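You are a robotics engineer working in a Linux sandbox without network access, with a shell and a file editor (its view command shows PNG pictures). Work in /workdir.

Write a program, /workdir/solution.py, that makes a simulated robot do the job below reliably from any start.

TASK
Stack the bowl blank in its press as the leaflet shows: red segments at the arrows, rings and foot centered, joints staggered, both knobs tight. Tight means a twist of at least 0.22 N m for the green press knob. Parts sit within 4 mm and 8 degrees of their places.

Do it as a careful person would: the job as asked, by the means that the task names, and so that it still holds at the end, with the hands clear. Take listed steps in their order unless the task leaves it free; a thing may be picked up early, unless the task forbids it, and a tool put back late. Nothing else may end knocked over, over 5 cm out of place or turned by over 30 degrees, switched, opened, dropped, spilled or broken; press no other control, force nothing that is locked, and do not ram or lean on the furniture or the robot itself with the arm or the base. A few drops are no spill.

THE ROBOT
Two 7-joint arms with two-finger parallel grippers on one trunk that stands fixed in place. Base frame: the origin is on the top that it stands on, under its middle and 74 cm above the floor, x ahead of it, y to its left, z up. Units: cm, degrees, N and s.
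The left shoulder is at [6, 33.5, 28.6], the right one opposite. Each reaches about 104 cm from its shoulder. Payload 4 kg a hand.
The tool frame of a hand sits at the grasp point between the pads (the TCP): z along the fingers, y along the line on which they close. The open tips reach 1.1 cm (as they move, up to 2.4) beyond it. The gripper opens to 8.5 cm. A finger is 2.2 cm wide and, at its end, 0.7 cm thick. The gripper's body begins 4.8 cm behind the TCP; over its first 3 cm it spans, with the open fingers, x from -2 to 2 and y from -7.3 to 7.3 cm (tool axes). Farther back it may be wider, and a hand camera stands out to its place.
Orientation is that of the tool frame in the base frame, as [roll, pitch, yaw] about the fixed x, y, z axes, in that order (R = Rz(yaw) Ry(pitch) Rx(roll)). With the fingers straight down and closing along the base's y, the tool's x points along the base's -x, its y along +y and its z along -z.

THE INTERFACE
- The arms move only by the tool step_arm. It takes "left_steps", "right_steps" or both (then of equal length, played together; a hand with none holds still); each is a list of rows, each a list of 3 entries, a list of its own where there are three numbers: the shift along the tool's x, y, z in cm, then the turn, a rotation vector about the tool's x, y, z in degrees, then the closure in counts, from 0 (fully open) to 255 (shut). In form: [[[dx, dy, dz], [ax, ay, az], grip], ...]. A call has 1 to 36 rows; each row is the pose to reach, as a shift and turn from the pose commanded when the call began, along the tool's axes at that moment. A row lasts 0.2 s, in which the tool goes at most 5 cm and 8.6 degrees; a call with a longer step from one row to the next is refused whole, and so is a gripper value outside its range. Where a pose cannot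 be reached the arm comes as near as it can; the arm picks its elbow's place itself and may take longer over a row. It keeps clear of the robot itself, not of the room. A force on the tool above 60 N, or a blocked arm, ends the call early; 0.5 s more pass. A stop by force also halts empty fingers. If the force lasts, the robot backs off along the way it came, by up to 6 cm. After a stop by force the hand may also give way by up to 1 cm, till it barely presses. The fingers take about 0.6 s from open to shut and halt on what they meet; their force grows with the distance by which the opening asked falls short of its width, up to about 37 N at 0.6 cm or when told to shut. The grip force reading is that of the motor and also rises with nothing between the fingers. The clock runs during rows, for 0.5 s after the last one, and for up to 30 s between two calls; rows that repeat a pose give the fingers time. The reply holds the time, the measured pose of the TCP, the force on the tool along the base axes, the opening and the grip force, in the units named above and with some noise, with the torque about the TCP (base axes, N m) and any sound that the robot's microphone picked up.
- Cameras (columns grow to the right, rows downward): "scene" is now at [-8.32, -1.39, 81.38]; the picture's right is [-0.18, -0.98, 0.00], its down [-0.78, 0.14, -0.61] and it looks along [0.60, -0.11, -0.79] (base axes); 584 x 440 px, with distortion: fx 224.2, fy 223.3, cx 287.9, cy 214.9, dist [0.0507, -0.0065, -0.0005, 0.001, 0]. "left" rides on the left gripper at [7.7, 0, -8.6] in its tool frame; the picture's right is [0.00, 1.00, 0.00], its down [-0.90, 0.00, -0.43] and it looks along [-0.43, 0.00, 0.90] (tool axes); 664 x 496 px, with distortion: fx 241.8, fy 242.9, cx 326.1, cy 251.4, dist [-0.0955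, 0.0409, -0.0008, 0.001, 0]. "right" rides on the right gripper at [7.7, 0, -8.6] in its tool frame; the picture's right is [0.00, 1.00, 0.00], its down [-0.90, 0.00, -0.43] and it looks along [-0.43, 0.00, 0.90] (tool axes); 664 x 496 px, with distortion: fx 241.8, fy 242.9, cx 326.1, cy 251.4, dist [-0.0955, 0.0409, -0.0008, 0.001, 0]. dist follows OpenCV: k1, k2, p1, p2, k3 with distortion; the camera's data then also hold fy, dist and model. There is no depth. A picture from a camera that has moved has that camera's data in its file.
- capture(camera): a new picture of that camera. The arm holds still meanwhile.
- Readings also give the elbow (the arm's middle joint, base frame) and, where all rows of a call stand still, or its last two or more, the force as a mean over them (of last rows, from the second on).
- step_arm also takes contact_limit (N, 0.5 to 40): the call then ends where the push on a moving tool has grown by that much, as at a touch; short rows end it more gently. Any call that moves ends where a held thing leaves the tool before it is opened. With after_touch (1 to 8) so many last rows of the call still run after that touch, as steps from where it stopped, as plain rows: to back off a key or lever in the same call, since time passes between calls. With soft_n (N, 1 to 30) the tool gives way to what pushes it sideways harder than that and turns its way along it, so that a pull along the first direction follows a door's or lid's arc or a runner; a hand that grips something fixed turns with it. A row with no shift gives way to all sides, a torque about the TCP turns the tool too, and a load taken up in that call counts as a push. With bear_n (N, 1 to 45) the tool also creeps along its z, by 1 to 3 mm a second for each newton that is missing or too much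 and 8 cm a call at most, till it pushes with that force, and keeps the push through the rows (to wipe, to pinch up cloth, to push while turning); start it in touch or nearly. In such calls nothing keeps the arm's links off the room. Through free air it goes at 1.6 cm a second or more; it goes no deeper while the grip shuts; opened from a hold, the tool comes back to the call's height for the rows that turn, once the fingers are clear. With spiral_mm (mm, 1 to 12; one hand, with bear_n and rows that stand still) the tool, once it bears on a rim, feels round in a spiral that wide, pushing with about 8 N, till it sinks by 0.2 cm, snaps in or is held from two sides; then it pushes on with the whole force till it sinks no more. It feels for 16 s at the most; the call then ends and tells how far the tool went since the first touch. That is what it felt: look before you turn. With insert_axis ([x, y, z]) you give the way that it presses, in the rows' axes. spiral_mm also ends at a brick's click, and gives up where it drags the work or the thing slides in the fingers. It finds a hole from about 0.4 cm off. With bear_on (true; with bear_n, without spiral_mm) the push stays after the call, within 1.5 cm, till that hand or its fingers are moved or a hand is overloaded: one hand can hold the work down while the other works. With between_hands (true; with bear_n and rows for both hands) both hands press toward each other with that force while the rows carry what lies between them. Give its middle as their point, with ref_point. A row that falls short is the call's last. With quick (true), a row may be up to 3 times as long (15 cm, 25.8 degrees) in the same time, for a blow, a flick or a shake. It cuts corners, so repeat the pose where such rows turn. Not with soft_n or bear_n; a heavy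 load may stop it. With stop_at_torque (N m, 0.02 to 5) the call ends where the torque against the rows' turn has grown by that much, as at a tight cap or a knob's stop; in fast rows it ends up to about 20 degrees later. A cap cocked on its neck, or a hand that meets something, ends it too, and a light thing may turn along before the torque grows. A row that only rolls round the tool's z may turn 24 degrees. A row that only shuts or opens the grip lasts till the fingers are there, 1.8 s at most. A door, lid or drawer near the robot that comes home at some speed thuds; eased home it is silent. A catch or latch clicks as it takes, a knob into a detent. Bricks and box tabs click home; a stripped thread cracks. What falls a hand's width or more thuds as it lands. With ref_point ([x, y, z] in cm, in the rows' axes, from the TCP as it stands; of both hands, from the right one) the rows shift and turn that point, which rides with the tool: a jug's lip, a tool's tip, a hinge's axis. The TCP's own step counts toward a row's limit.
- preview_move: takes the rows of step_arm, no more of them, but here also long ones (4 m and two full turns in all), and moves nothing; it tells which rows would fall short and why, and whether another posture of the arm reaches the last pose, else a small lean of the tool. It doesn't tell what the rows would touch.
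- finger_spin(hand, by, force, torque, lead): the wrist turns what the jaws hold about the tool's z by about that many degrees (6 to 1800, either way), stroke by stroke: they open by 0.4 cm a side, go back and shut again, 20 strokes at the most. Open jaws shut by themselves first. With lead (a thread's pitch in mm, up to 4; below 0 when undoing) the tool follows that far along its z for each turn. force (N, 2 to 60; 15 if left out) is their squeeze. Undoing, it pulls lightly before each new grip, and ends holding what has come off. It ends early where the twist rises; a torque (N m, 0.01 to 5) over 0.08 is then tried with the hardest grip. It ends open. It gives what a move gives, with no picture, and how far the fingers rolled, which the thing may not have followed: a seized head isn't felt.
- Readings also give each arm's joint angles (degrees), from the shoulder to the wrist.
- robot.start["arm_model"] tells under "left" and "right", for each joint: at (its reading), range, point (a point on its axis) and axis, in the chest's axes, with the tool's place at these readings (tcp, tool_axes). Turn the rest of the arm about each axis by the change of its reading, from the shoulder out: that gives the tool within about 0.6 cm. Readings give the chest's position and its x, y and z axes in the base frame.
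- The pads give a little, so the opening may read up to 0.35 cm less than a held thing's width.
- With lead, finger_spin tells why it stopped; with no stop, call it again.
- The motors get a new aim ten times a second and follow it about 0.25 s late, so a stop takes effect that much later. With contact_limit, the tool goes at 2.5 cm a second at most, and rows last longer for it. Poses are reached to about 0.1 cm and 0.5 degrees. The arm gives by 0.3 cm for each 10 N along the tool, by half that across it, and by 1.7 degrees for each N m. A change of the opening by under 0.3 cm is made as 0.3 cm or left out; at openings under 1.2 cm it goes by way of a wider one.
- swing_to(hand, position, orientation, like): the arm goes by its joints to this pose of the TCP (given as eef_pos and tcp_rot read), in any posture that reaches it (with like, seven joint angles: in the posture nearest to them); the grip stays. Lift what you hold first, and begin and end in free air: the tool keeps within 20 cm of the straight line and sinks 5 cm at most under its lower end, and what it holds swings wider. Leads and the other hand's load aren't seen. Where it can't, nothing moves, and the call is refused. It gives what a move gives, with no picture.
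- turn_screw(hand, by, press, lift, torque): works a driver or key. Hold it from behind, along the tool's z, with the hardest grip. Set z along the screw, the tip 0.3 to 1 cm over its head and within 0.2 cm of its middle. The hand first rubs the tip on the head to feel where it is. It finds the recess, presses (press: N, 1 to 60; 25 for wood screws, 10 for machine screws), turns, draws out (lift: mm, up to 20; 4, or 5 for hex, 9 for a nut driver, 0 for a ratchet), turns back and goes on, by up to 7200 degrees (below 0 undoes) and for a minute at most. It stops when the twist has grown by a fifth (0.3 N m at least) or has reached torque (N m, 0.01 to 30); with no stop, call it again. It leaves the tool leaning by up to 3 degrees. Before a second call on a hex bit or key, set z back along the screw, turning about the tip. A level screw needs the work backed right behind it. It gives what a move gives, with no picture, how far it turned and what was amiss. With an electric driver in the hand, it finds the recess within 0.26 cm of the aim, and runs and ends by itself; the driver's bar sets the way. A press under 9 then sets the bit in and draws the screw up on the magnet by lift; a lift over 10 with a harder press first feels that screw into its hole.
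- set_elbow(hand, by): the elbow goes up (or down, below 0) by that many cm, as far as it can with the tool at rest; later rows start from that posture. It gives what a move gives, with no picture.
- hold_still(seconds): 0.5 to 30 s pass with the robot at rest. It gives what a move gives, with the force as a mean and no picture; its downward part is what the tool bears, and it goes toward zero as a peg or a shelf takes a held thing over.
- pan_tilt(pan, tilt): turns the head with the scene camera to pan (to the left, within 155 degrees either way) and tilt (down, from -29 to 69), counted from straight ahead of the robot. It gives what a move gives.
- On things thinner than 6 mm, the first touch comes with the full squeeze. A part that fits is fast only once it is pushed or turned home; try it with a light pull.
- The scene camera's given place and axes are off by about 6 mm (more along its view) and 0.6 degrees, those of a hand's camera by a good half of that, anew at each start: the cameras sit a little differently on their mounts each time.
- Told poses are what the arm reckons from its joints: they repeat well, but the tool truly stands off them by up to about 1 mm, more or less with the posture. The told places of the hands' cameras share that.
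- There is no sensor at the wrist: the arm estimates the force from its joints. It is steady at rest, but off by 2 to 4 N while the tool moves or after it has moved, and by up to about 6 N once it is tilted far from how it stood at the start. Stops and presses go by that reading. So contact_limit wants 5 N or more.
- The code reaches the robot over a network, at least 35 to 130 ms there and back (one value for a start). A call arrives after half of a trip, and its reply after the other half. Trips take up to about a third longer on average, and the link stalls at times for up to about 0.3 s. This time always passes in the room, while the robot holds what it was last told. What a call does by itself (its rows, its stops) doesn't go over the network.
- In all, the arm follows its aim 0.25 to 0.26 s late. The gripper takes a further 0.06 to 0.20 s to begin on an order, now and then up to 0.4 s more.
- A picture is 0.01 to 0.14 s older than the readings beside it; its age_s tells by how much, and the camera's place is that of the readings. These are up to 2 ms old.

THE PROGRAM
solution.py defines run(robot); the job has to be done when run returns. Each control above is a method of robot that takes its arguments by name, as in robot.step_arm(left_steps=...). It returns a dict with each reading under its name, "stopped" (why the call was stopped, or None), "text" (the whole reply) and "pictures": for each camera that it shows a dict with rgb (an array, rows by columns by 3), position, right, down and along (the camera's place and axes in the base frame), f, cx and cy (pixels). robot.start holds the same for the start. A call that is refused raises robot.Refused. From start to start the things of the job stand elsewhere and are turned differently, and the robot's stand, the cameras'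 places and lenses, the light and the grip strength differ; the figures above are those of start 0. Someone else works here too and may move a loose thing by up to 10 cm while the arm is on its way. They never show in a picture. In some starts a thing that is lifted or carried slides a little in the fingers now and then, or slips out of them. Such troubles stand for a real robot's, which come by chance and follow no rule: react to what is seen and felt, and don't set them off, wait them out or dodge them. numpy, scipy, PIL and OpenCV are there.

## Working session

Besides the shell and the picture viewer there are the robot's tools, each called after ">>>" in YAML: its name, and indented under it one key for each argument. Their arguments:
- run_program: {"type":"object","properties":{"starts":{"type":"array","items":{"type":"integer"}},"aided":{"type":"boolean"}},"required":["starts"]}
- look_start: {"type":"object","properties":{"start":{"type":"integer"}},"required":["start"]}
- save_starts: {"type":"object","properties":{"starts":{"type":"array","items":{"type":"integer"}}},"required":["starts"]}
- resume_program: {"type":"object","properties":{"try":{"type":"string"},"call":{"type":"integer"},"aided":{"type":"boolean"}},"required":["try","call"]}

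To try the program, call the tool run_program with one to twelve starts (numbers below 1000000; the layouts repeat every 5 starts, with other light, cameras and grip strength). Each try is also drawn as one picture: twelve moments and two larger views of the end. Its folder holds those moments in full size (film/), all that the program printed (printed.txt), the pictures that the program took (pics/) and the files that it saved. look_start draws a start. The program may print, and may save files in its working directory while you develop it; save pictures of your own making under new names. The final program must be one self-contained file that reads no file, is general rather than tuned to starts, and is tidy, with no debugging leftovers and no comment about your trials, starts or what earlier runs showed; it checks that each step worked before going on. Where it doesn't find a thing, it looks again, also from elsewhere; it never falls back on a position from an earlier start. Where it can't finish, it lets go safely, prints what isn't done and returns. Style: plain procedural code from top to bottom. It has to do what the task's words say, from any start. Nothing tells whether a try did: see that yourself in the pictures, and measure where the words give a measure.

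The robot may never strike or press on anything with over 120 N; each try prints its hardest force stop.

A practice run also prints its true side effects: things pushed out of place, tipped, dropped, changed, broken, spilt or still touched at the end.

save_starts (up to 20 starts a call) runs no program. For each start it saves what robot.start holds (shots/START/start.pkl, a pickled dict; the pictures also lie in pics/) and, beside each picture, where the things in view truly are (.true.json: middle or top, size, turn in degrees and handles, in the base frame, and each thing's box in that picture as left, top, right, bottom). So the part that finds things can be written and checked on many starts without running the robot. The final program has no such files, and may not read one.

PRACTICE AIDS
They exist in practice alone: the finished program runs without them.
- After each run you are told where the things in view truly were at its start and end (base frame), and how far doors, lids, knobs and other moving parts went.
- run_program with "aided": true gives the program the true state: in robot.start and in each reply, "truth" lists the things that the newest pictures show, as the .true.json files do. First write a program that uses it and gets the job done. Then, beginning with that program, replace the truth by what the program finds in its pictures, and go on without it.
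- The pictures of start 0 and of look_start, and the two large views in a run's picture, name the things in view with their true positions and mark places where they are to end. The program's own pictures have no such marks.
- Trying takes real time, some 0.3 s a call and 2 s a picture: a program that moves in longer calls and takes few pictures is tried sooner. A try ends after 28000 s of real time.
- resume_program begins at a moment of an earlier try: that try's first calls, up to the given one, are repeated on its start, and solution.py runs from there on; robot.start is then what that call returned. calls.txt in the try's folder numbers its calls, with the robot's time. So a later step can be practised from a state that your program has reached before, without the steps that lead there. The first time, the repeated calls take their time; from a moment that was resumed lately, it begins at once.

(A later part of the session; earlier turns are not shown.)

>>> run_program:
  starts: [0]

```text
start 0: the program crashed; ended at 446 s after 249 calls; force stops 0; side effects: none; picture: runs/008_start0/film.png
truly, at the start (base frame, cm): bowl press middle [41.1, 3.7, 7.1], turned 48.0 degrees; red segment middle [23.1, -25.6, 2.0], turned 135.0 degrees; pale segment middle [23.0, -35.0, 2.0], turned -42.0 degrees; dark segment middle [18.4, -20.9, 2.0], turned 139.0 degrees; pale segment middle [37.2, -20.8, 2.0], turned 138.0 degrees; red segment middle [27.9, -11.5, 2.0], turned 136.0 degrees; pale segment middle [27.8, -20.9, 2.0], turned -47.0 degrees; dark segment middle [27.7, -30.3, 2.0], turned 131.0 degrees; pale segment middle [13.6, -25.7, 2.0], turned -49.0 degrees; red segment middle [32.5, -25.5, 2.0], turned -47.0 degrees; pale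 segment middle [23.1, -16.2, 2.0], turned -44.0 degrees; dark segment middle [32.5, -16.1, 2.0], turned 138.0 degrees; pale segment middle [18.3, -30.3, 2.0], turned -41.0 degrees; large glued ring middle [67.0, 13.2, 1.8], turned 42.0 degrees; small glued ring middle [56.3, 25.3, 1.8], turned 52.0 degrees; bowl foot middle [20.2, -6.7, 2.3], turned 45.0 degrees
truly, at the end (base frame, cm): bowl press middle [41.1, 3.7, 7.1], turned 48.0 degrees; red segment middle [34.8, 1.7, 3.2], turned -162.0 degrees; pale segment middle [23.0, -35.0, 2.0], turned -42.0 degrees; dark segment middle [39.7, -2.7, 3.2], turned -102.0 degrees; pale segment middle [34.6, 5.1, 3.2], turned 168.0 degrees; red segment middle [42.4, 10.2, 3.2], turned 78.0 degrees; pale segment middle [47.5, 2.3, 3.2], turned -12.0 degrees; dark segment middle [47.3, 5.7, 3.2], turned 18.0 degrees; pale segment middle [45.5, 8.6, 3.2], turned 47.0 degrees; red segment middle [46.0, -0.8, 3.2], turned -42.0 degrees; pale segment middle [43.1, -2.7, 3.2], turned -72.0 degrees; dark segment middle [36.1, 8.1, 3.2], turned 138.0 degrees; pale segment middle [39.0, 10.0, 3.2], turned 108.0 degrees; large glued ring middle [67.0, 13.2, 1.8], turned 42.0 degrees; small glued ring middle [56.3, 25.3, 1.8], turned 52.0 degrees; bowl foot middle [20.2, -6.7, 2.3], turned 45.0 degrees
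PLACED red segment 1.00 error [ 0.05  0.03 -0.09] [ 0.87  0.28 -0.  ]
PLACED red segment 0.93 error [-0.09 -0.1   0.06] [ 0.23 -0.01 -0.37]
PLACED red segment 0.87 error [0.02 0.01 0.01] [0.19 0.13 0.31]
PLACED dark segment 0.96 error [-0.01 -0.12 -0.02] [-0.23 -0.19  0.44]
PLACED dark segment 0.87 error [-0.05 -0.01 -0.04] [-0.47  0.79 -0.25]
PLACED dark segment 0.91 error [-0.02  0.07  0.1 ] [ 0.2 -0.3 -0.1]
PLACED pale segment 1.00 error [0.06 0.04 0.13] [0.27 0.16 0.27]
PLACED pale segment 1.00 error [ 0.   -0.03  0.07] [0.01 0.03 0.36]
PLACED pale segment 1.00 error [-0.    0.03  0.08] [-0.13  0.31  0.2 ]
PLACED pale segment 1.00 error [ 0.06  0.05 -0.  ] [-0.11  0.22  0.06]
PLACED pale segment 1.00 error [0.06 0.02 0.05] [-0.4  -0.13 -0.33]
Traceback (most recent call last):
  File "solution.py", line 1039, in run
    install("pale segment", groove_seats(np.r_[arrows + 30, arrows + 90]))
    ~~~~~~~^^^^^^^^^^^^^^^^^^^^^^^^^^^^^^^^^^^^^^^^^^^^^^^^^^^^^^^^^^^^^^^
  File "solution.py", line 978, in install
    part, index, seat, hand, grasp = plan(kind, seats)
                                     ~~~~^^^^^^^^^^^^^
  File "solution.py", line 840, in plan
    raise RuntimeError(f"no way was found to bring a {kind} to its place")
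RuntimeError: no way was found to bring a pale segment to its place
```

```bash
cd /workdir; grep -E "PLAN|preview|lowered|held|pick|elbow|stopped" runs/008_start0/log.txt | cut -c1-250
```

```text
[19 49s]   elbow right 12.80816589565871 [ 36.49 -24.89  56.5 ] [-0.06 -0.01 -0.04] 
[23 89s] PLAN red segment (27.81 -11.54 0.88 | yaw 136.4 lean 0.0) seat (5.74 3.31 2.10 | yaw 30.0 lean 0.0) ('left', -90, 20) cost 2.6
[25 96s] pick red segment (27.77 -11.47 0.90 | yaw 136.1 lean 0.0) 1.00 moved [-0.04  0.07  0.02]
[30 105s] held red segment (42.38 10.24 17.45 | yaw 78.1 lean 0.5) 0.97 change [-0.07  0.03 -0.  ] [ 0.5  -0.08 -0.08]
[32 106s] held red segment (42.41 10.11 3.26 | yaw 78.0 lean 0.1) 0.97 change [-0.03  0.02 -0.05] [ 0.02 -0.06 -0.06]
[34 109s] lowered: gap -0.11
[38 112s] PLAN red segment (22.92 -25.79 0.90 | yaw 136.1 lean 0.0) seat (-5.74 3.31 2.10 | yaw 150.0 lean 0.0) ('left', 90, 30) cost 0.8
[40 119s] pick red segment (22.98 -25.54 0.91 | yaw 135.2 lean 0.0) 1.00 moved [0.06 0.25 0.01]
[45 128s] held red segment (34.75 1.59 17.62 | yaw -162.3 lean 0.3) 0.88 change [0.01 0.05 0.11] [-0.21 -0.   -0.12]
[47 130s] held red segment (34.69 1.68 3.18 | yaw -162.3 lean 0.2) 0.83 change [ 0.05  0.04 -0.22] [0.12 0.03 0.01]
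[49 133s]   move l [34.49  2.55  5.64] h-72 err [ 0.03 -0.    0.3  -0.23 -0.1  -0.32] F [-2.2 -2.9  0. ] w 2.4 j [  4.  41. -40. 136. -22. -15.  64.] el 60.51 {'contact_limit': 7} stopped in row 7 (left hand): the force on the tool changed by as much
[49 133s] lowered: gap 0.19
[53 135s] PLAN red segment (32.34 -25.54 0.89 | yaw -47.0 lean 0.0) seat (-0.00 -6.63 2.10 | yaw -90.0 lean 0.0) ('left', -90, 30) cost 2.0
[55 140s] pick red segment (32.39 -25.49 0.90 | yaw -47.0 lean 0.0) 1.00 moved [0.05 0.05 0.01]
[60 148s] held red segment (45.94 -0.76 17.60 | yaw -41.9 lean 0.2) 1.00 change [-0.05 -0.09  0.09] [ 0.29 -0.04  0.08]
[62 150s] held red segment (45.93 -0.77 3.32 | yaw -41.9 lean 0.1) 0.98 change [-0.04  0.   -0.02] [ 0.   -0.04  0.1 ]
[64 153s] lowered: gap -0.02
[68 155s] PLAN dark segment (32.52 -16.23 0.86 | yaw 138.5 lean 0.0) seat (0.00 6.63 2.10 | yaw 90.0 lean 0.0) ('left', 90, 30) cost 0.0
[70 158s] pick dark segment (32.45 -16.07 0.88 | yaw 138.1 lean 0.0) 1.00 moved [-0.07  0.16  0.02]
[75 166s] held dark segment (35.96 8.19 17.46 | yaw 138.0 lean 0.1) 0.98 change [0.06 0.06 0.04] [-0.11  0.07 -0.02]
[77 168s] held dark segment (36.17 8.12 3.40 | yaw 137.9 lean 0.1) 0.93 change [-0.02  0.    0.02] [-0.04 -0.02 -0.05]
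[79 170s] lowered: gap -0.03
[83 173s] PLAN dark segment (18.22 -21.10 0.90 | yaw 138.6 lean 0.0) seat (-5.74 -3.32 2.10 | yaw -150.0 lean 0.0) ('left', 90, 0) cost 1.8
[85 177s] pick dark segment (18.30 -20.89 0.89 | yaw 139.2 lean 0.1) 0.98 moved [ 0.08  0.2  -0.02]
[90 188s] held dark segment (39.67 -2.73 17.77 | yaw -102.0 lean 0.2) 0.86 change [ 0.06  0.03 -0.01] [0.16 0.11 0.09]
[92 190s] held dark segment (39.61 -2.71 3.37 | yaw -102.0 lean 1.3) 0.92 change [0.02 0.01 0.02] [-1.23  0.06 -0.01]
[94 192s] lowered: gap -0.04
[99 200s]   preview right hand would fall short: row 7, 8 (row 7: joint 6, 7 at its end (1 is at the shoulder); short by 3.1 cm and 0.0 degrees; another posture of the arm reaches the last pose)
[100 200s] PLAN dark segment (27.64 -30.47 0.91 | yaw 131.8 lean 0.0) seat (5.74 -3.32 2.10 | yaw -30.0 lean 0.0) ('right', 90, 20) cost 3.7
[102 208s] pick dark segment (27.73 -30.22 0.93 | yaw 131.5 lean 0.0) 1.00 moved [0.08 0.25 0.02]
[108 223s] held dark segment (47.27 5.72 17.33 | yaw 18.0 lean 1.0) 0.90 change [ 0.08  0.01 -0.17] [0.94 0.08 0.03]
[110 225s] held dark segment (47.31 5.78 3.42 | yaw 17.9 lean 0.2) 1.00 change [-0.    0.01  0.01] [ 0.02 -0.03 -0.08]
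[112 227s] lowered: gap -0.07
[131 265s]   elbow right 6.482701574350791 [ -4.59 -28.61  69.1 ] [ 0.06 -0.03  0.04] 
[136 276s]   elbow right 9.527146624497163 [ -0.91 -42.59  69.  ] [ 0.   -0.04  0.03] 
[145 294s] PLAN pale segment (18.34 -30.32 0.89 | yaw -40.9 lean 0.0) seat (3.32 5.74 2.10 | yaw 60.0 lean 0.0) ('left', -90, 30) cost 0.3
[147 300s] pick pale segment (18.27 -30.20 0.90 | yaw -41.4 lean 0.0) 0.38 moved [-0.07  0.13  0.01]
[154 308s] PLAN pale segment (23.10 -26.24 0.92 | yaw -39.4 lean 0.0) seat (3.32 5.74 2.10 | yaw 60.0 lean 0.0) ('left', -90, 30) cost 0.3
[156 314s] pick pale segment (23.16 -26.23 0.98 | yaw -39.4 lean 0.0) 1.00 moved [0.06 0.01 0.06]
[161 327s] held pale segment (39.01 9.98 17.56 | yaw 108.1 lean 0.2) 0.98 change [-0.05 -0.06  0.02] [ 0.17 -0.04  0.06]
[163 329s] held pale segment (38.93 9.99 4.89 | yaw 108.1 lean 0.3) 0.93 change [-0.04 -0.01  0.02] [ 0.05 -0.02  0.05]
[167 334s] lowered: gap 0.08
[171 336s]   preview left hand would fall short: row 4, 5, 6 (row 4: the arm would meet the other arm; short by 3.0 cm and 0.0 degrees; another posture of the arm reaches the last pose)
[172 336s]   preview left hand would fall short: row 4, 5, 6, 7 (row 4: the arm would meet the other arm; short by 5.4 cm and 0.0 degrees; another posture of the arm reaches the last pose)
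[173 336s]   preview left hand would fall short: row 5, 6, 7, 8 (row 5: the arm would meet the other arm; short by 7.3 cm and 0.0 degrees; another posture of the arm reaches the last pose)
[174 336s]   preview left hand would fall short: row 3, 4, 5, 6 (row 3: the arm would meet the other arm; short by 5.4 cm and 0.0 degrees; another posture of the arm reaches the last pose)
[175 336s]   preview left hand would fall short: row 3, 4, 5, 6 (row 3: the arm would meet the other arm; short by 8.5 cm and 0.0 degrees; another posture of the arm reaches the last pose)
[176 336s]   preview left hand would fall short: row 3, 4, 5, 6 (row 3: the arm would meet the other arm; short by 11.4 cm and 0.0 degrees; another posture of the arm reaches the last pose)
[177 336s] PLAN pale segment (37.16 -20.89 0.91 | yaw 138.7 lean 0.0) seat (-3.31 5.74 2.10 | yaw 120.0 lean 0.0) ('left', 90, 30) cost 1.1
[179 347s]   elbow left 7.694946736988349 [36.   15.   51.99] [-0.01  0.03  0.02] 
[180 347s] pick pale segment (37.11 -20.75 1.00 | yaw 138.7 lean 0.0) 1.00 moved [-0.05  0.14  0.09]
[185 356s] held pale segment (34.51 5.04 17.43 | yaw 167.8 lean 0.3) 0.93 change [-0.02  0.04 -0.09] [-0.   -0.01 -0.04]
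[187 358s] held pale segment (34.45 5.10 5.08 | yaw 167.6 lean 0.3) 0.98 change [0.07 0.01 0.09] [-0.08  0.06 -0.14]
[191 363s] lowered: gap 0.08
[195 365s] PLAN pale segment (27.74 -20.97 0.95 | yaw -46.6 lean 0.0) seat (3.32 -5.74 2.10 | yaw -60.0 lean 0.0) ('left', -90, 20) cost 0.6
[197 370s] pick pale segment (27.67 -20.83 0.97 | yaw -46.8 lean 0.0) 1.00 moved [-0.07  0.14  0.02]
[202 378s] held pale segment (47.47 2.32 17.43 | yaw -12.4 lean 0.1) 0.97 change [-0.04 -0.02 -0.05] [ 0.11  0.02 -0.25]
[204 380s] held pale segment (47.44 2.26 4.90 | yaw -12.0 lean 0.2) 1.00 change [-0.03  0.   -0.01] [-0.11  0.   -0.08]
[208 386s]   move l [47.62  2.74  5.61] h-102 err [ 0.02 -0.02  0.19 -0.04  0.18  0.02] F [-2.8 -1.2 -0.8] w 2.4 j [ 12.  45. -19.  98. -11.  34.  85.] el 58.58 {'contact_limit': 7} stopped in row 7 (left hand): the force on the tool changed by as mu
[208 386s] lowered: gap 0.07
[212 388s] PLAN pale segment (23.11 -16.26 0.94 | yaw -44.2 lean 0.0) seat (-3.32 -5.74 2.10 | yaw -120.0 lean 0.0) ('left', -90, 20) cost 1.0
[214 393s] pick pale segment (23.04 -16.15 0.97 | yaw -44.2 lean 0.0) 1.00 moved [-0.08  0.11  0.04]
[219 401s] held pale segment (42.95 -2.65 17.46 | yaw -72.2 lean 0.3) 0.93 change [-0.05 -0.05 -0.02] [-0.34  0.01 -0.19]
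[221 403s] held pale segment (42.96 -2.65 4.97 | yaw -72.2 lean 0.1) 1.00 change [-0.03 -0.02  0.05] [-0.04 -0.02  0.08]
[225 408s] lowered: gap 0.06
[229 411s] PLAN pale segment (13.55 -25.60 0.89 | yaw -49.8 lean 0.0) seat (6.63 -0.00 2.10 | yaw -0.0 lean 0.0) ('left', -90, 40) cost 6.1
[231 416s] pick pale segment (13.58 -25.60 0.93 | yaw -48.4 lean 0.0) 1.00 moved [0.03 0.   0.05]
[236 427s] held pale segment (45.41 8.58 17.75 | yaw 48.2 lean 0.4) 0.93 change [-0.07 -0.06  0.12] [ 0.02 -0.07  0.11]
[238 429s] held pale segment (45.36 8.60 4.93 | yaw 47.9 lean 0.1) 0.88 change [-0.02  0.01  0.01] [-0.03 -0.02 -0.07]
[242 434s] lowered: gap 0.06
[247 445s]   preview right hand would fall short: row 5, 6, 7, 8, 9, 10 (row 5: joint 1, 7 at its end (1 is at the shoulder); short by 13.9 cm and 0.0 degrees; another posture of the arm reaches the last pose)
[249 446s]   preview left hand would fall short: row 4, 9, 10 (row 4: joint 6 at its end (1 is at the shoulder); short by 0.2 cm and 8.0 degrees; another posture of the arm reaches the last pose)
```

```bash
cd /workdir; grep -E "move|elbow|PLAN|found" runs/008_start0/log.txt | grep -v "contact_limit" | sed -E 's/err \[[^]]*\] F \[[^]]*\] //' | awk '{$1=$1};1' | sed -n '14,200p' | cut -c1-140 | awk '/PLAN|elbow|found/{print;next} {split($0,a,"[][]"); split(a[4],p," "); if (p[3]>7.5 && p[3]<9 || p[3]>17) print}'
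```

```text
[20 49s] found foot (20.05 -6.80 0.86 | yaw 0.6 lean 0.1) [0.95 0.97 0.92 0.91 0.96]
[20 49s] found large ring (66.99 13.36 0.95 | yaw 11.5 lean 0.3) [0.98 0.97 0.98 0.97 0.96 0.98 0.97 0.98 0.97 0.96]
[20 49s] found small ring (56.20 25.30 0.95 | yaw 21.5 lean 0.2) [0.95 0.95 0.98 0.94 0.92 0.99]
[20 49s] found pale segment (27.74 -20.97 0.95 | yaw -46.6 lean 0.1) [0.95 0.95 0.94 0.94 0.93 0.96]
[20 49s] found pale segment (23.11 -16.26 0.94 | yaw -44.2 lean 0.2) [0.87 0.87 1. 0.94 0.92]
[20 49s] found pale segment (37.16 -20.89 0.91 | yaw 138.7 lean 0.1) [0.99 0.86 0.99 0.86 0.98 0.97 0.83 0.99]
[20 49s] found dark segment (18.22 -21.10 0.90 | yaw 138.6 lean 0.1) [0.95 0.95]
[20 49s] found dark segment (32.52 -16.23 0.86 | yaw 138.5 lean 0.1) [0.96 0.97 0.96 0.97 0.98 1. 0.95 0.95 0.95]
[20 49s] found red segment (22.92 -25.79 0.90 | yaw 136.1 lean 0.1) [0.92 1. 0.92]
[20 49s] found red segment (32.34 -25.54 0.89 | yaw -47.0 lean 0.1) [1. 0.97 1. 0.97 1. 0.97 0.99]
[20 49s] found dark segment (27.64 -30.47 0.91 | yaw 131.8 lean 0.1) [0.99 0.86]
[20 49s] found red segment (27.81 -11.54 0.88 | yaw 136.4 lean 0.1) [0.99 0.99 1. 0.97 0.87]
[21 85s] move r [40.99 3.65 32. ] h-8 w 8.53 j [ 48. 27. 3. 69. -0. 83. -54.] el 66.2
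[22 89s] move r [ 48.77 -45.5 32. ] h-15 w 8.53 j [-2. 19. 22. 82. -7. 80. 8.] el 68.29
[23 89s] PLAN red segment (27.81 -11.54 0.88 | yaw 136.4 lean 0.0) seat (5.74 3.31 2.10 | yaw 30.0 lean 0.0) ('left', -90, 20) cost 2.6
[24 96s] move l [ 27.47 -11.89 8.22] h46 w 3.84 j [ 90. 48. 27. 84. -2. 60. -115.] el 56.29
[29 105s] move l [41.96 10.27 21. ] h-12 w 2.4 j [ 54. 11. 18. 118. 8. 33. -31.] el 69.79
[38 112s] PLAN red segment (22.92 -25.79 0.90 | yaw 136.1 lean 0.0) seat (-5.74 3.31 2.10 | yaw 150.0 lean 0.0) ('left', 90, 30) cost 0.8
[39 119s] move l [ 23.46 -25.23 8.24] h-134 w 3.88 j [ 38. 56. -39. 83. 4. 39. 71.] el 52.48
[44 128s] move l [34.48 2.29 21. ] h-72 w 2.4 j [ -2. 13. -42. 125. -23. 22. 55.] el 69.7
[53 135s] PLAN red segment (32.34 -25.54 0.89 | yaw -47.0 lean 0.0) seat (-0.00 -6.63 2.10 | yaw -90.0 lean 0.0) ('left', -90, 30) cost 2.0
[54 140s] move l [ 32.91 -25.01 8.23] h-137 w 3.88 j [ 34. 62. -39. 66. 5. 54. 81.] el 48.6
[59 148s] move l [46.47 -0.17 21. ] h-132 w 2.4 j [ 2. 47. -42. 74. -0. 72. 97.] el 57.79
[68 155s] PLAN dark segment (32.52 -16.23 0.86 | yaw 138.5 lean 0.0) seat (0.00 6.63 2.10 | yaw 90.0 lean 0.0) ('left', 90, 30) cost 0.0
[69 158s] move l [ 33.03 -15.65 8.2 ] h-132 w 3.88 j [ 23. 54. -39. 88. 0. 42. 84.] el 53.8
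[74 166s] move l [36.58 8.7 21. ] h-132 w 2.4 j [-15. 34. -49. 101. -5. 62. 104.] el 63.69
[83 173s] PLAN dark segment (18.22 -21.10 0.90 | yaw 138.6 lean 0.0) seat (-5.74 -3.32 2.10 | yaw -150.0 lean 0.0) ('left', 90, 0) cost 1.8
[84 177s] move l [ 18.22 -21.1 8.02] h-131 w 3.88 j [ 66. 48. -20. 80. 18. 55. 40.] el 56.81
[89 188s] move l [39.65 -2.81 21. ] h-12 w 2.4 j [ 50. 29. 6. 86. -3. 65. -32.] el 65.3
[98 200s] move l [48.97 45.54 32. ] h15 w 3.28 j [ 3. 20. 29. 81. -10. 81. 11.] el 68.01
[100 200s] PLAN dark segment (27.64 -30.47 0.91 | yaw 131.8 lean 0.0) seat (5.74 -3.32 2.10 | yaw -30.0 lean 0.0) ('right', 90, 20) cost 3.7
[101 208s] move r [ 28.01 -30.15 8.26] h-138 w 3.84 j [ 45. 30. 36. 131. -10. 42. -140.] el 64.9
[106 220s] move r [47.44 5.23 21. ] h26 w 2.4 j [ 45. 27. -2. 93. 12. 41. -28.] el 65.99
[107 223s] move r [47.44 5.23 21. ] h108 w 2.4 j [ 10. 41. -40. 78. 8. 60. 64.] el 60.61
[117 235s] move r [ 29.34 -19.38 22. ] h101 w 3.28 j [-44. 4. -53. 126. -21. 54. 105.] el 70.59
[120 240s] move r [ 43.34 -11.29 22. ] h31 w 3.28 j [ 20. 11. -11. 116. 4. 33. -3.] el 70.0
[123 244s] move r [29.34 -3.21 22. ] h52 w 3.28 j [ 24. 5. -30. 124. 6. 32. -6.] el 70.5
[126 250s] move r [ 15.34 -11.29 22. ] h137 w 3.28 j [-22. -4. -57. 130. -27. 59. 117.] el 70.52
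[129 257s] move r [ 15.34 -11.3 22. ] h-26 w 3.28 j [-39. -68. -53. 125. -40. 86. -28.] el 43.9
[130 263s] move r [ 15.34 -27.46 22. ] h-108 w 3.28 j [ -47. -32. -63. 133. -11. 73. -112.] el 63.9
[131 265s] elbow right 6.482701574350791 [ -4.59 -28.61 69.1 ] [ 0.06 -0.03 0.04]
[132 265s] found pale segment (13.55 -25.60 0.89 | yaw -49.8 lean 0.0) [0.97 0.95]
[134 272s] move r [ 29.34 -35.54 22. ] h57 w 3.28 j [ 67. -38. 64. 135. 23. 53. 40.] el 62.1
[135 274s] move r [ 29.34 -35.54 22. ] h65 w 3.28 j [ 71. -40. 66. 133. 24. 56. 46.] el 61.0
[136 276s] elbow right 9.527146624497163 [ -0.91 -42.59 69. ] [ 0. -0.04 0.03]
[137 276s] found pale segment (18.34 -30.32 0.89 | yaw -40.9 lean 0.0) [1. 0.9]
[139 282s] move r [ 43.34 -27.46 22. ] h9 w 3.28 j [132. -4. 125. 126. 4. 31. -1.] el 70.6
[141 286s] move r [ 48.77 -45.5 32. ] h-15 w 3.28 j [138. -21. 147. 82. 12. 81. -6.] el 68.0
[143 294s] move l [ 29.34 -19.38 22. ] h-66 w 3.28 j [ 55. 28. -17. 91. 13. 42. -10.] el 65.71
[144 294s] found pale segment (22.96 -35.01 0.92 | yaw -42.0 lean 0.1) [0.93 0.97]
[145 294s] PLAN pale segment (18.34 -30.32 0.89 | yaw -40.9 lean 0.0) seat (3.32 5.74 2.10 | yaw 60.0 lean 0.0) ('left', -90, 30) cost 0.3
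[146 300s] move l [ 18.85 -29.74 8.23] h-131 w 3.88 j [ 44. 58. -43. 80. 14. 37. 55.] el 51.01
[149 304s] move l [ 24.9 -23.75 22. ] h-72 w 3.88 j [ 61. 31. -16. 86. 13. 44. -10.] el 64.69
[152 308s] move l [ 38.9 -15.66 22. ] h-56 w 3.88 j [ 48. 29. -12. 88. 10. 43. -7.] el 65.31
[153 308s] found pale segment (23.10 -26.24 0.92 | yaw -39.4 lean 0.0) [1. 0.99]
[154 308s] PLAN pale segment (23.10 -26.24 0.92 | yaw -39.4 lean 0.0) seat (3.32 5.74 2.10 | yaw 60.0 lean 0.0) ('left', -90, 30) cost 0.3
[155 314s] move l [ 23.59 -25.64 8.26] h-129 w 3.88 j [ 37. 57. -43. 84. 10. 36. 62.] el 52.1
[160 327s] move l [38.27 9.71 21. ] h18 w 2.4 j [ 72. 14. 17. 120. 37. 44. -100.] el 69.29
[162 329s] move l [38.15 9.72 8.4 ] h18 w 2.4 j [ 77. 33. 26. 128. 51. 20. -122.] el 63.8
[164 330s] move l [38.03 10.05 8.19] h18 w 2.4 j [ 78. 33. 26. 129. 52. 19. -123.] el 63.7
[177 336s] PLAN pale segment (37.16 -20.89 0.91 | yaw 138.7 lean 0.0) seat (-3.31 5.74 2.10 | yaw 120.0 lean 0.0) ('left', 90, 30) cost 1.1
[178 345s] move l [ 37.67 -20.31 8.25] h-131 w 3.88 j [ 20. 67. -57. 72. 26. 54. 68.] el 45.6
[179 347s] elbow left 7.694946736988349 [36. 15. 51.99] [-0.01 0.03 0.02]
[184 356s] move l [34.68 5.75 21. ] h-102 w 2.4 j [ -2. 18. -29. 117. -30. 45. 98.] el 68.7
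[186 358s] move l [34.71 5.84 8.54] h-102 w 2.4 j [ -3. 36. -32. 125. -32. 20. 109.] el 62.61
[188 358s] move l [34.46 5.97 8.25] h-102 w 2.4 j [ -4. 37. -34. 126. -33. 19. 110.] el 62.3
[195 365s] PLAN pale segment (27.74 -20.97 0.95 | yaw -46.6 lean 0.0) seat (3.32 -5.74 2.10 | yaw -60.0 lean 0.0) ('left', -90, 20) cost 0.6
[196 370s] move l [ 28.1 -20.64 8.3 ] h-137 w 3.88 j [ 43. 50. -25. 82. -0. 46. 78.] el 55.79
[201 378s] move l [47.63 2.78 21. ] h-102 w 2.4 j [ 12. 31. -20. 89. -11. 56. 80.] el 64.79
[203 380s] move l [47.62 2.71 8.49] h-102 w 2.4 j [ 12. 42. -19. 97. -11. 38. 84.] el 60.1
[205 381s] move l [47.97 2.67 8.33] h-102 w 2.4 j [ 12. 42. -19. 97. -11. 38. 84.] el 59.82
[212 388s] PLAN pale segment (23.11 -16.26 0.94 | yaw -44.2 lean 0.0) seat (-3.32 -5.74 2.10 | yaw -120.0 lean 0.0) ('left', -90, 20) cost 1
[213 393s] move l [ 23.45 -15.91 8.28] h-134 w 3.88 j [ 43. 44. -26. 97. -3. 36. 75.] el 59.31
[218 401s] move l [43.5 -2.52 21. ] h-162 w 2.4 j [ 19. 45. -32. 67. 4. 82. 117.] el 58.49
[220 403s] move l [43.52 -2.55 8.46] h-162 w 2.4 j [ 20. 53. -29. 76. 7. 66. 119.] el 54.1
[222 404s] move l [43.66 -2.86 8.19] h-162 w 2.4 j [ 20. 54. -29. 75. 7. 66. 119.] el 53.81
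[229 411s] PLAN pale segment (13.55 -25.60 0.89 | yaw -49.8 lean 0.0) seat (6.63 -0.00 2.10 | yaw -0.0 lean 0.0) ('left', -90, 40) cost 6.1
[230 416s] move l [ 14.35 -24.92 8.14] h-140 w 3.88 j [ 41. 55. -37. 93. -19. 31. 94.] el 52.91
[235 427s] move l [44.62 9.3 21. ] h-42 w 2.4 j [-26. 20. -62. 132. -76. -9. 94.] el 68.2
[237 429s] move l [44.68 9.32 8.22] h-42 w 2.4 j [-19. 56. -64. 140. -40. -47. 73.] el 52.3
[239 430s] move l [44.89 9.65 8.03] h-42 w 2.4 j [-19. 57. -63. 140. -40. -47. 73.] el 52.2
[246 445s] move l [48.97 45.54 32. ] h15 w 3.28 j [-14. 19. 3. 81. -1. 80. 2.] el 68.31
[248 446s] move r [ 48.77 -45.5 32. ] h-15 w 3.28 j [138. -21. 146. 82. 12. 81. -7.] el 67.99
```

```bash
cd /workdir; head -30 runs/008_start0/calls.txt | tr '\n' ';'; tail -8 runs/008_start0/calls.txt; ls runs/008_start0; tail -12 runs/008_start0/log.txt | cut -c1-200; ls runs/008_start0/pics/*.png | tail -3
```

```text
1 7.2 s step_arm;2 8.8 s step_arm;3 11.8 s step_arm;4 11.8 s capture;5 15.4 s step_arm;6 15.5 s capture;7 19.5 s step_arm;8 19.5 s capture;9 23.1 s step_arm;10 23.2 s capture;11 30.1 s step_arm;12 35.5 s step_arm;13 35.5 s capture;14 39.1 s step_arm;15 39.2 s capture;16 43.1 s step_arm;17 43.2 s capture;18 46.8 s step_arm;19 49.1 s set_elbow;20 49.2 s capture;21 85.2 s step_arm;22 88.8 s step_arm;23 88.8 s preview_move;24 95.8 s step_arm;25 95.9 s capture;26 96.7 s step_arm;27 98.2 s step_arm;28 99.9 s step_arm;29 104.6 s step_arm;30 104.7 s capture;242 434.5 s step_arm
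243 435.4 s step_arm
244 436.6 s step_arm
245 436.7 s capture
246 444.9 s step_arm
247 445.0 s preview_move
248 446.3 s step_arm
249 446.4 s preview_move
calls.txt
film
film.png
log.txt
pics
printed.txt
solution.py
state_037.pkl
state_052.pkl
state_067.pkl
state_082.pkl
state_097.pkl
state_115.pkl
state_170.pkl
state_194.pkl
state_211.pkl
state_228.pkl
state_245.pkl
[241 432s]   move l [44.66  9.39  6.33] h-42 err [-0.01 -0.06  0.05  0.15 -0.09 -0.01] F [-3.4 -2.  -1.4] w 2.4 j [-17.  60. -61. 140. -37. -50.  71.] el 50.01   
[242 434s]   move l [44.66  9.39  5.31] h-42 err [ 0.02 -0.09  0.18  0.08 -0.16 -0.11] F [-3.1 -0.9  3.4] w 2.4 j [-17.  62. -61. 140. -35. -52.  72.] el 48.51 {'contact_limit': 7}  
[242 434s] lowered: gap 0.06
[243 435s]   move l [44.66  9.39  5.31] h-42 err [ 0.04 -0.05  0.04  0.08 -0.16 -0.01] F [-2.5 -3.1  0.7] w 3.28 j [-17.  63. -61. 140. -35. -52.  71.] el 48.38   
[244 437s]   move l [44.66  9.39  9.31] h-42 err [ 0.01 -0.01  0.04  0.08 -0.16 -0.01] F [-1.5 -1.4  0.4] w 3.28 j [-20.  54. -64. 140. -43. -45.  73.] el 53.79   
[245 437s] look left 245 3.3
[245 437s] press (40.98 3.65 -0.01 | yaw 47.9 lean 0.0) 1.00
[245 437s] PLACED pale segment 1.00 error [0.06 0.02 0.05] [-0.4  -0.13 -0.33]
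[246 445s]   move l [48.97 45.54 32.  ] h15 err [ 0.   -0.04  0.09  0.07  0.12 -0.1 ] F [ 0.3 -1.5 -1.2] w 3.28 j [-14.  19.   3.  81.  -1.  80.   2.] el 68.31   
[247 445s]   preview right hand would fall short: row 5, 6, 7, 8, 9, 10 (row 5: joint 1, 7 at its end (1 is at the shoulder); short by 13.9 cm and 0.0 degrees; another posture of the arm reaches the l
[248 446s]   move r [ 48.77 -45.5   32.  ] h-15 err [ 0.06  0.   -0.02 -0.07  0.12  0.3 ] F [ 0.2 -1.9  0.2] w 3.28 j [138. -21. 146.  82.  12.  81.  -7.] el 67.99   
[249 446s]   preview left hand would fall short: row 4, 9, 10 (row 4: joint 6 at its end (1 is at the shoulder); short by 0.2 cm and 8.0 degrees; another posture of the arm reaches the last pose)
runs/008_start0/pics/270_left.png
runs/008_start0/pics/272_left.png
runs/008_start0/pics/279_left.png
```

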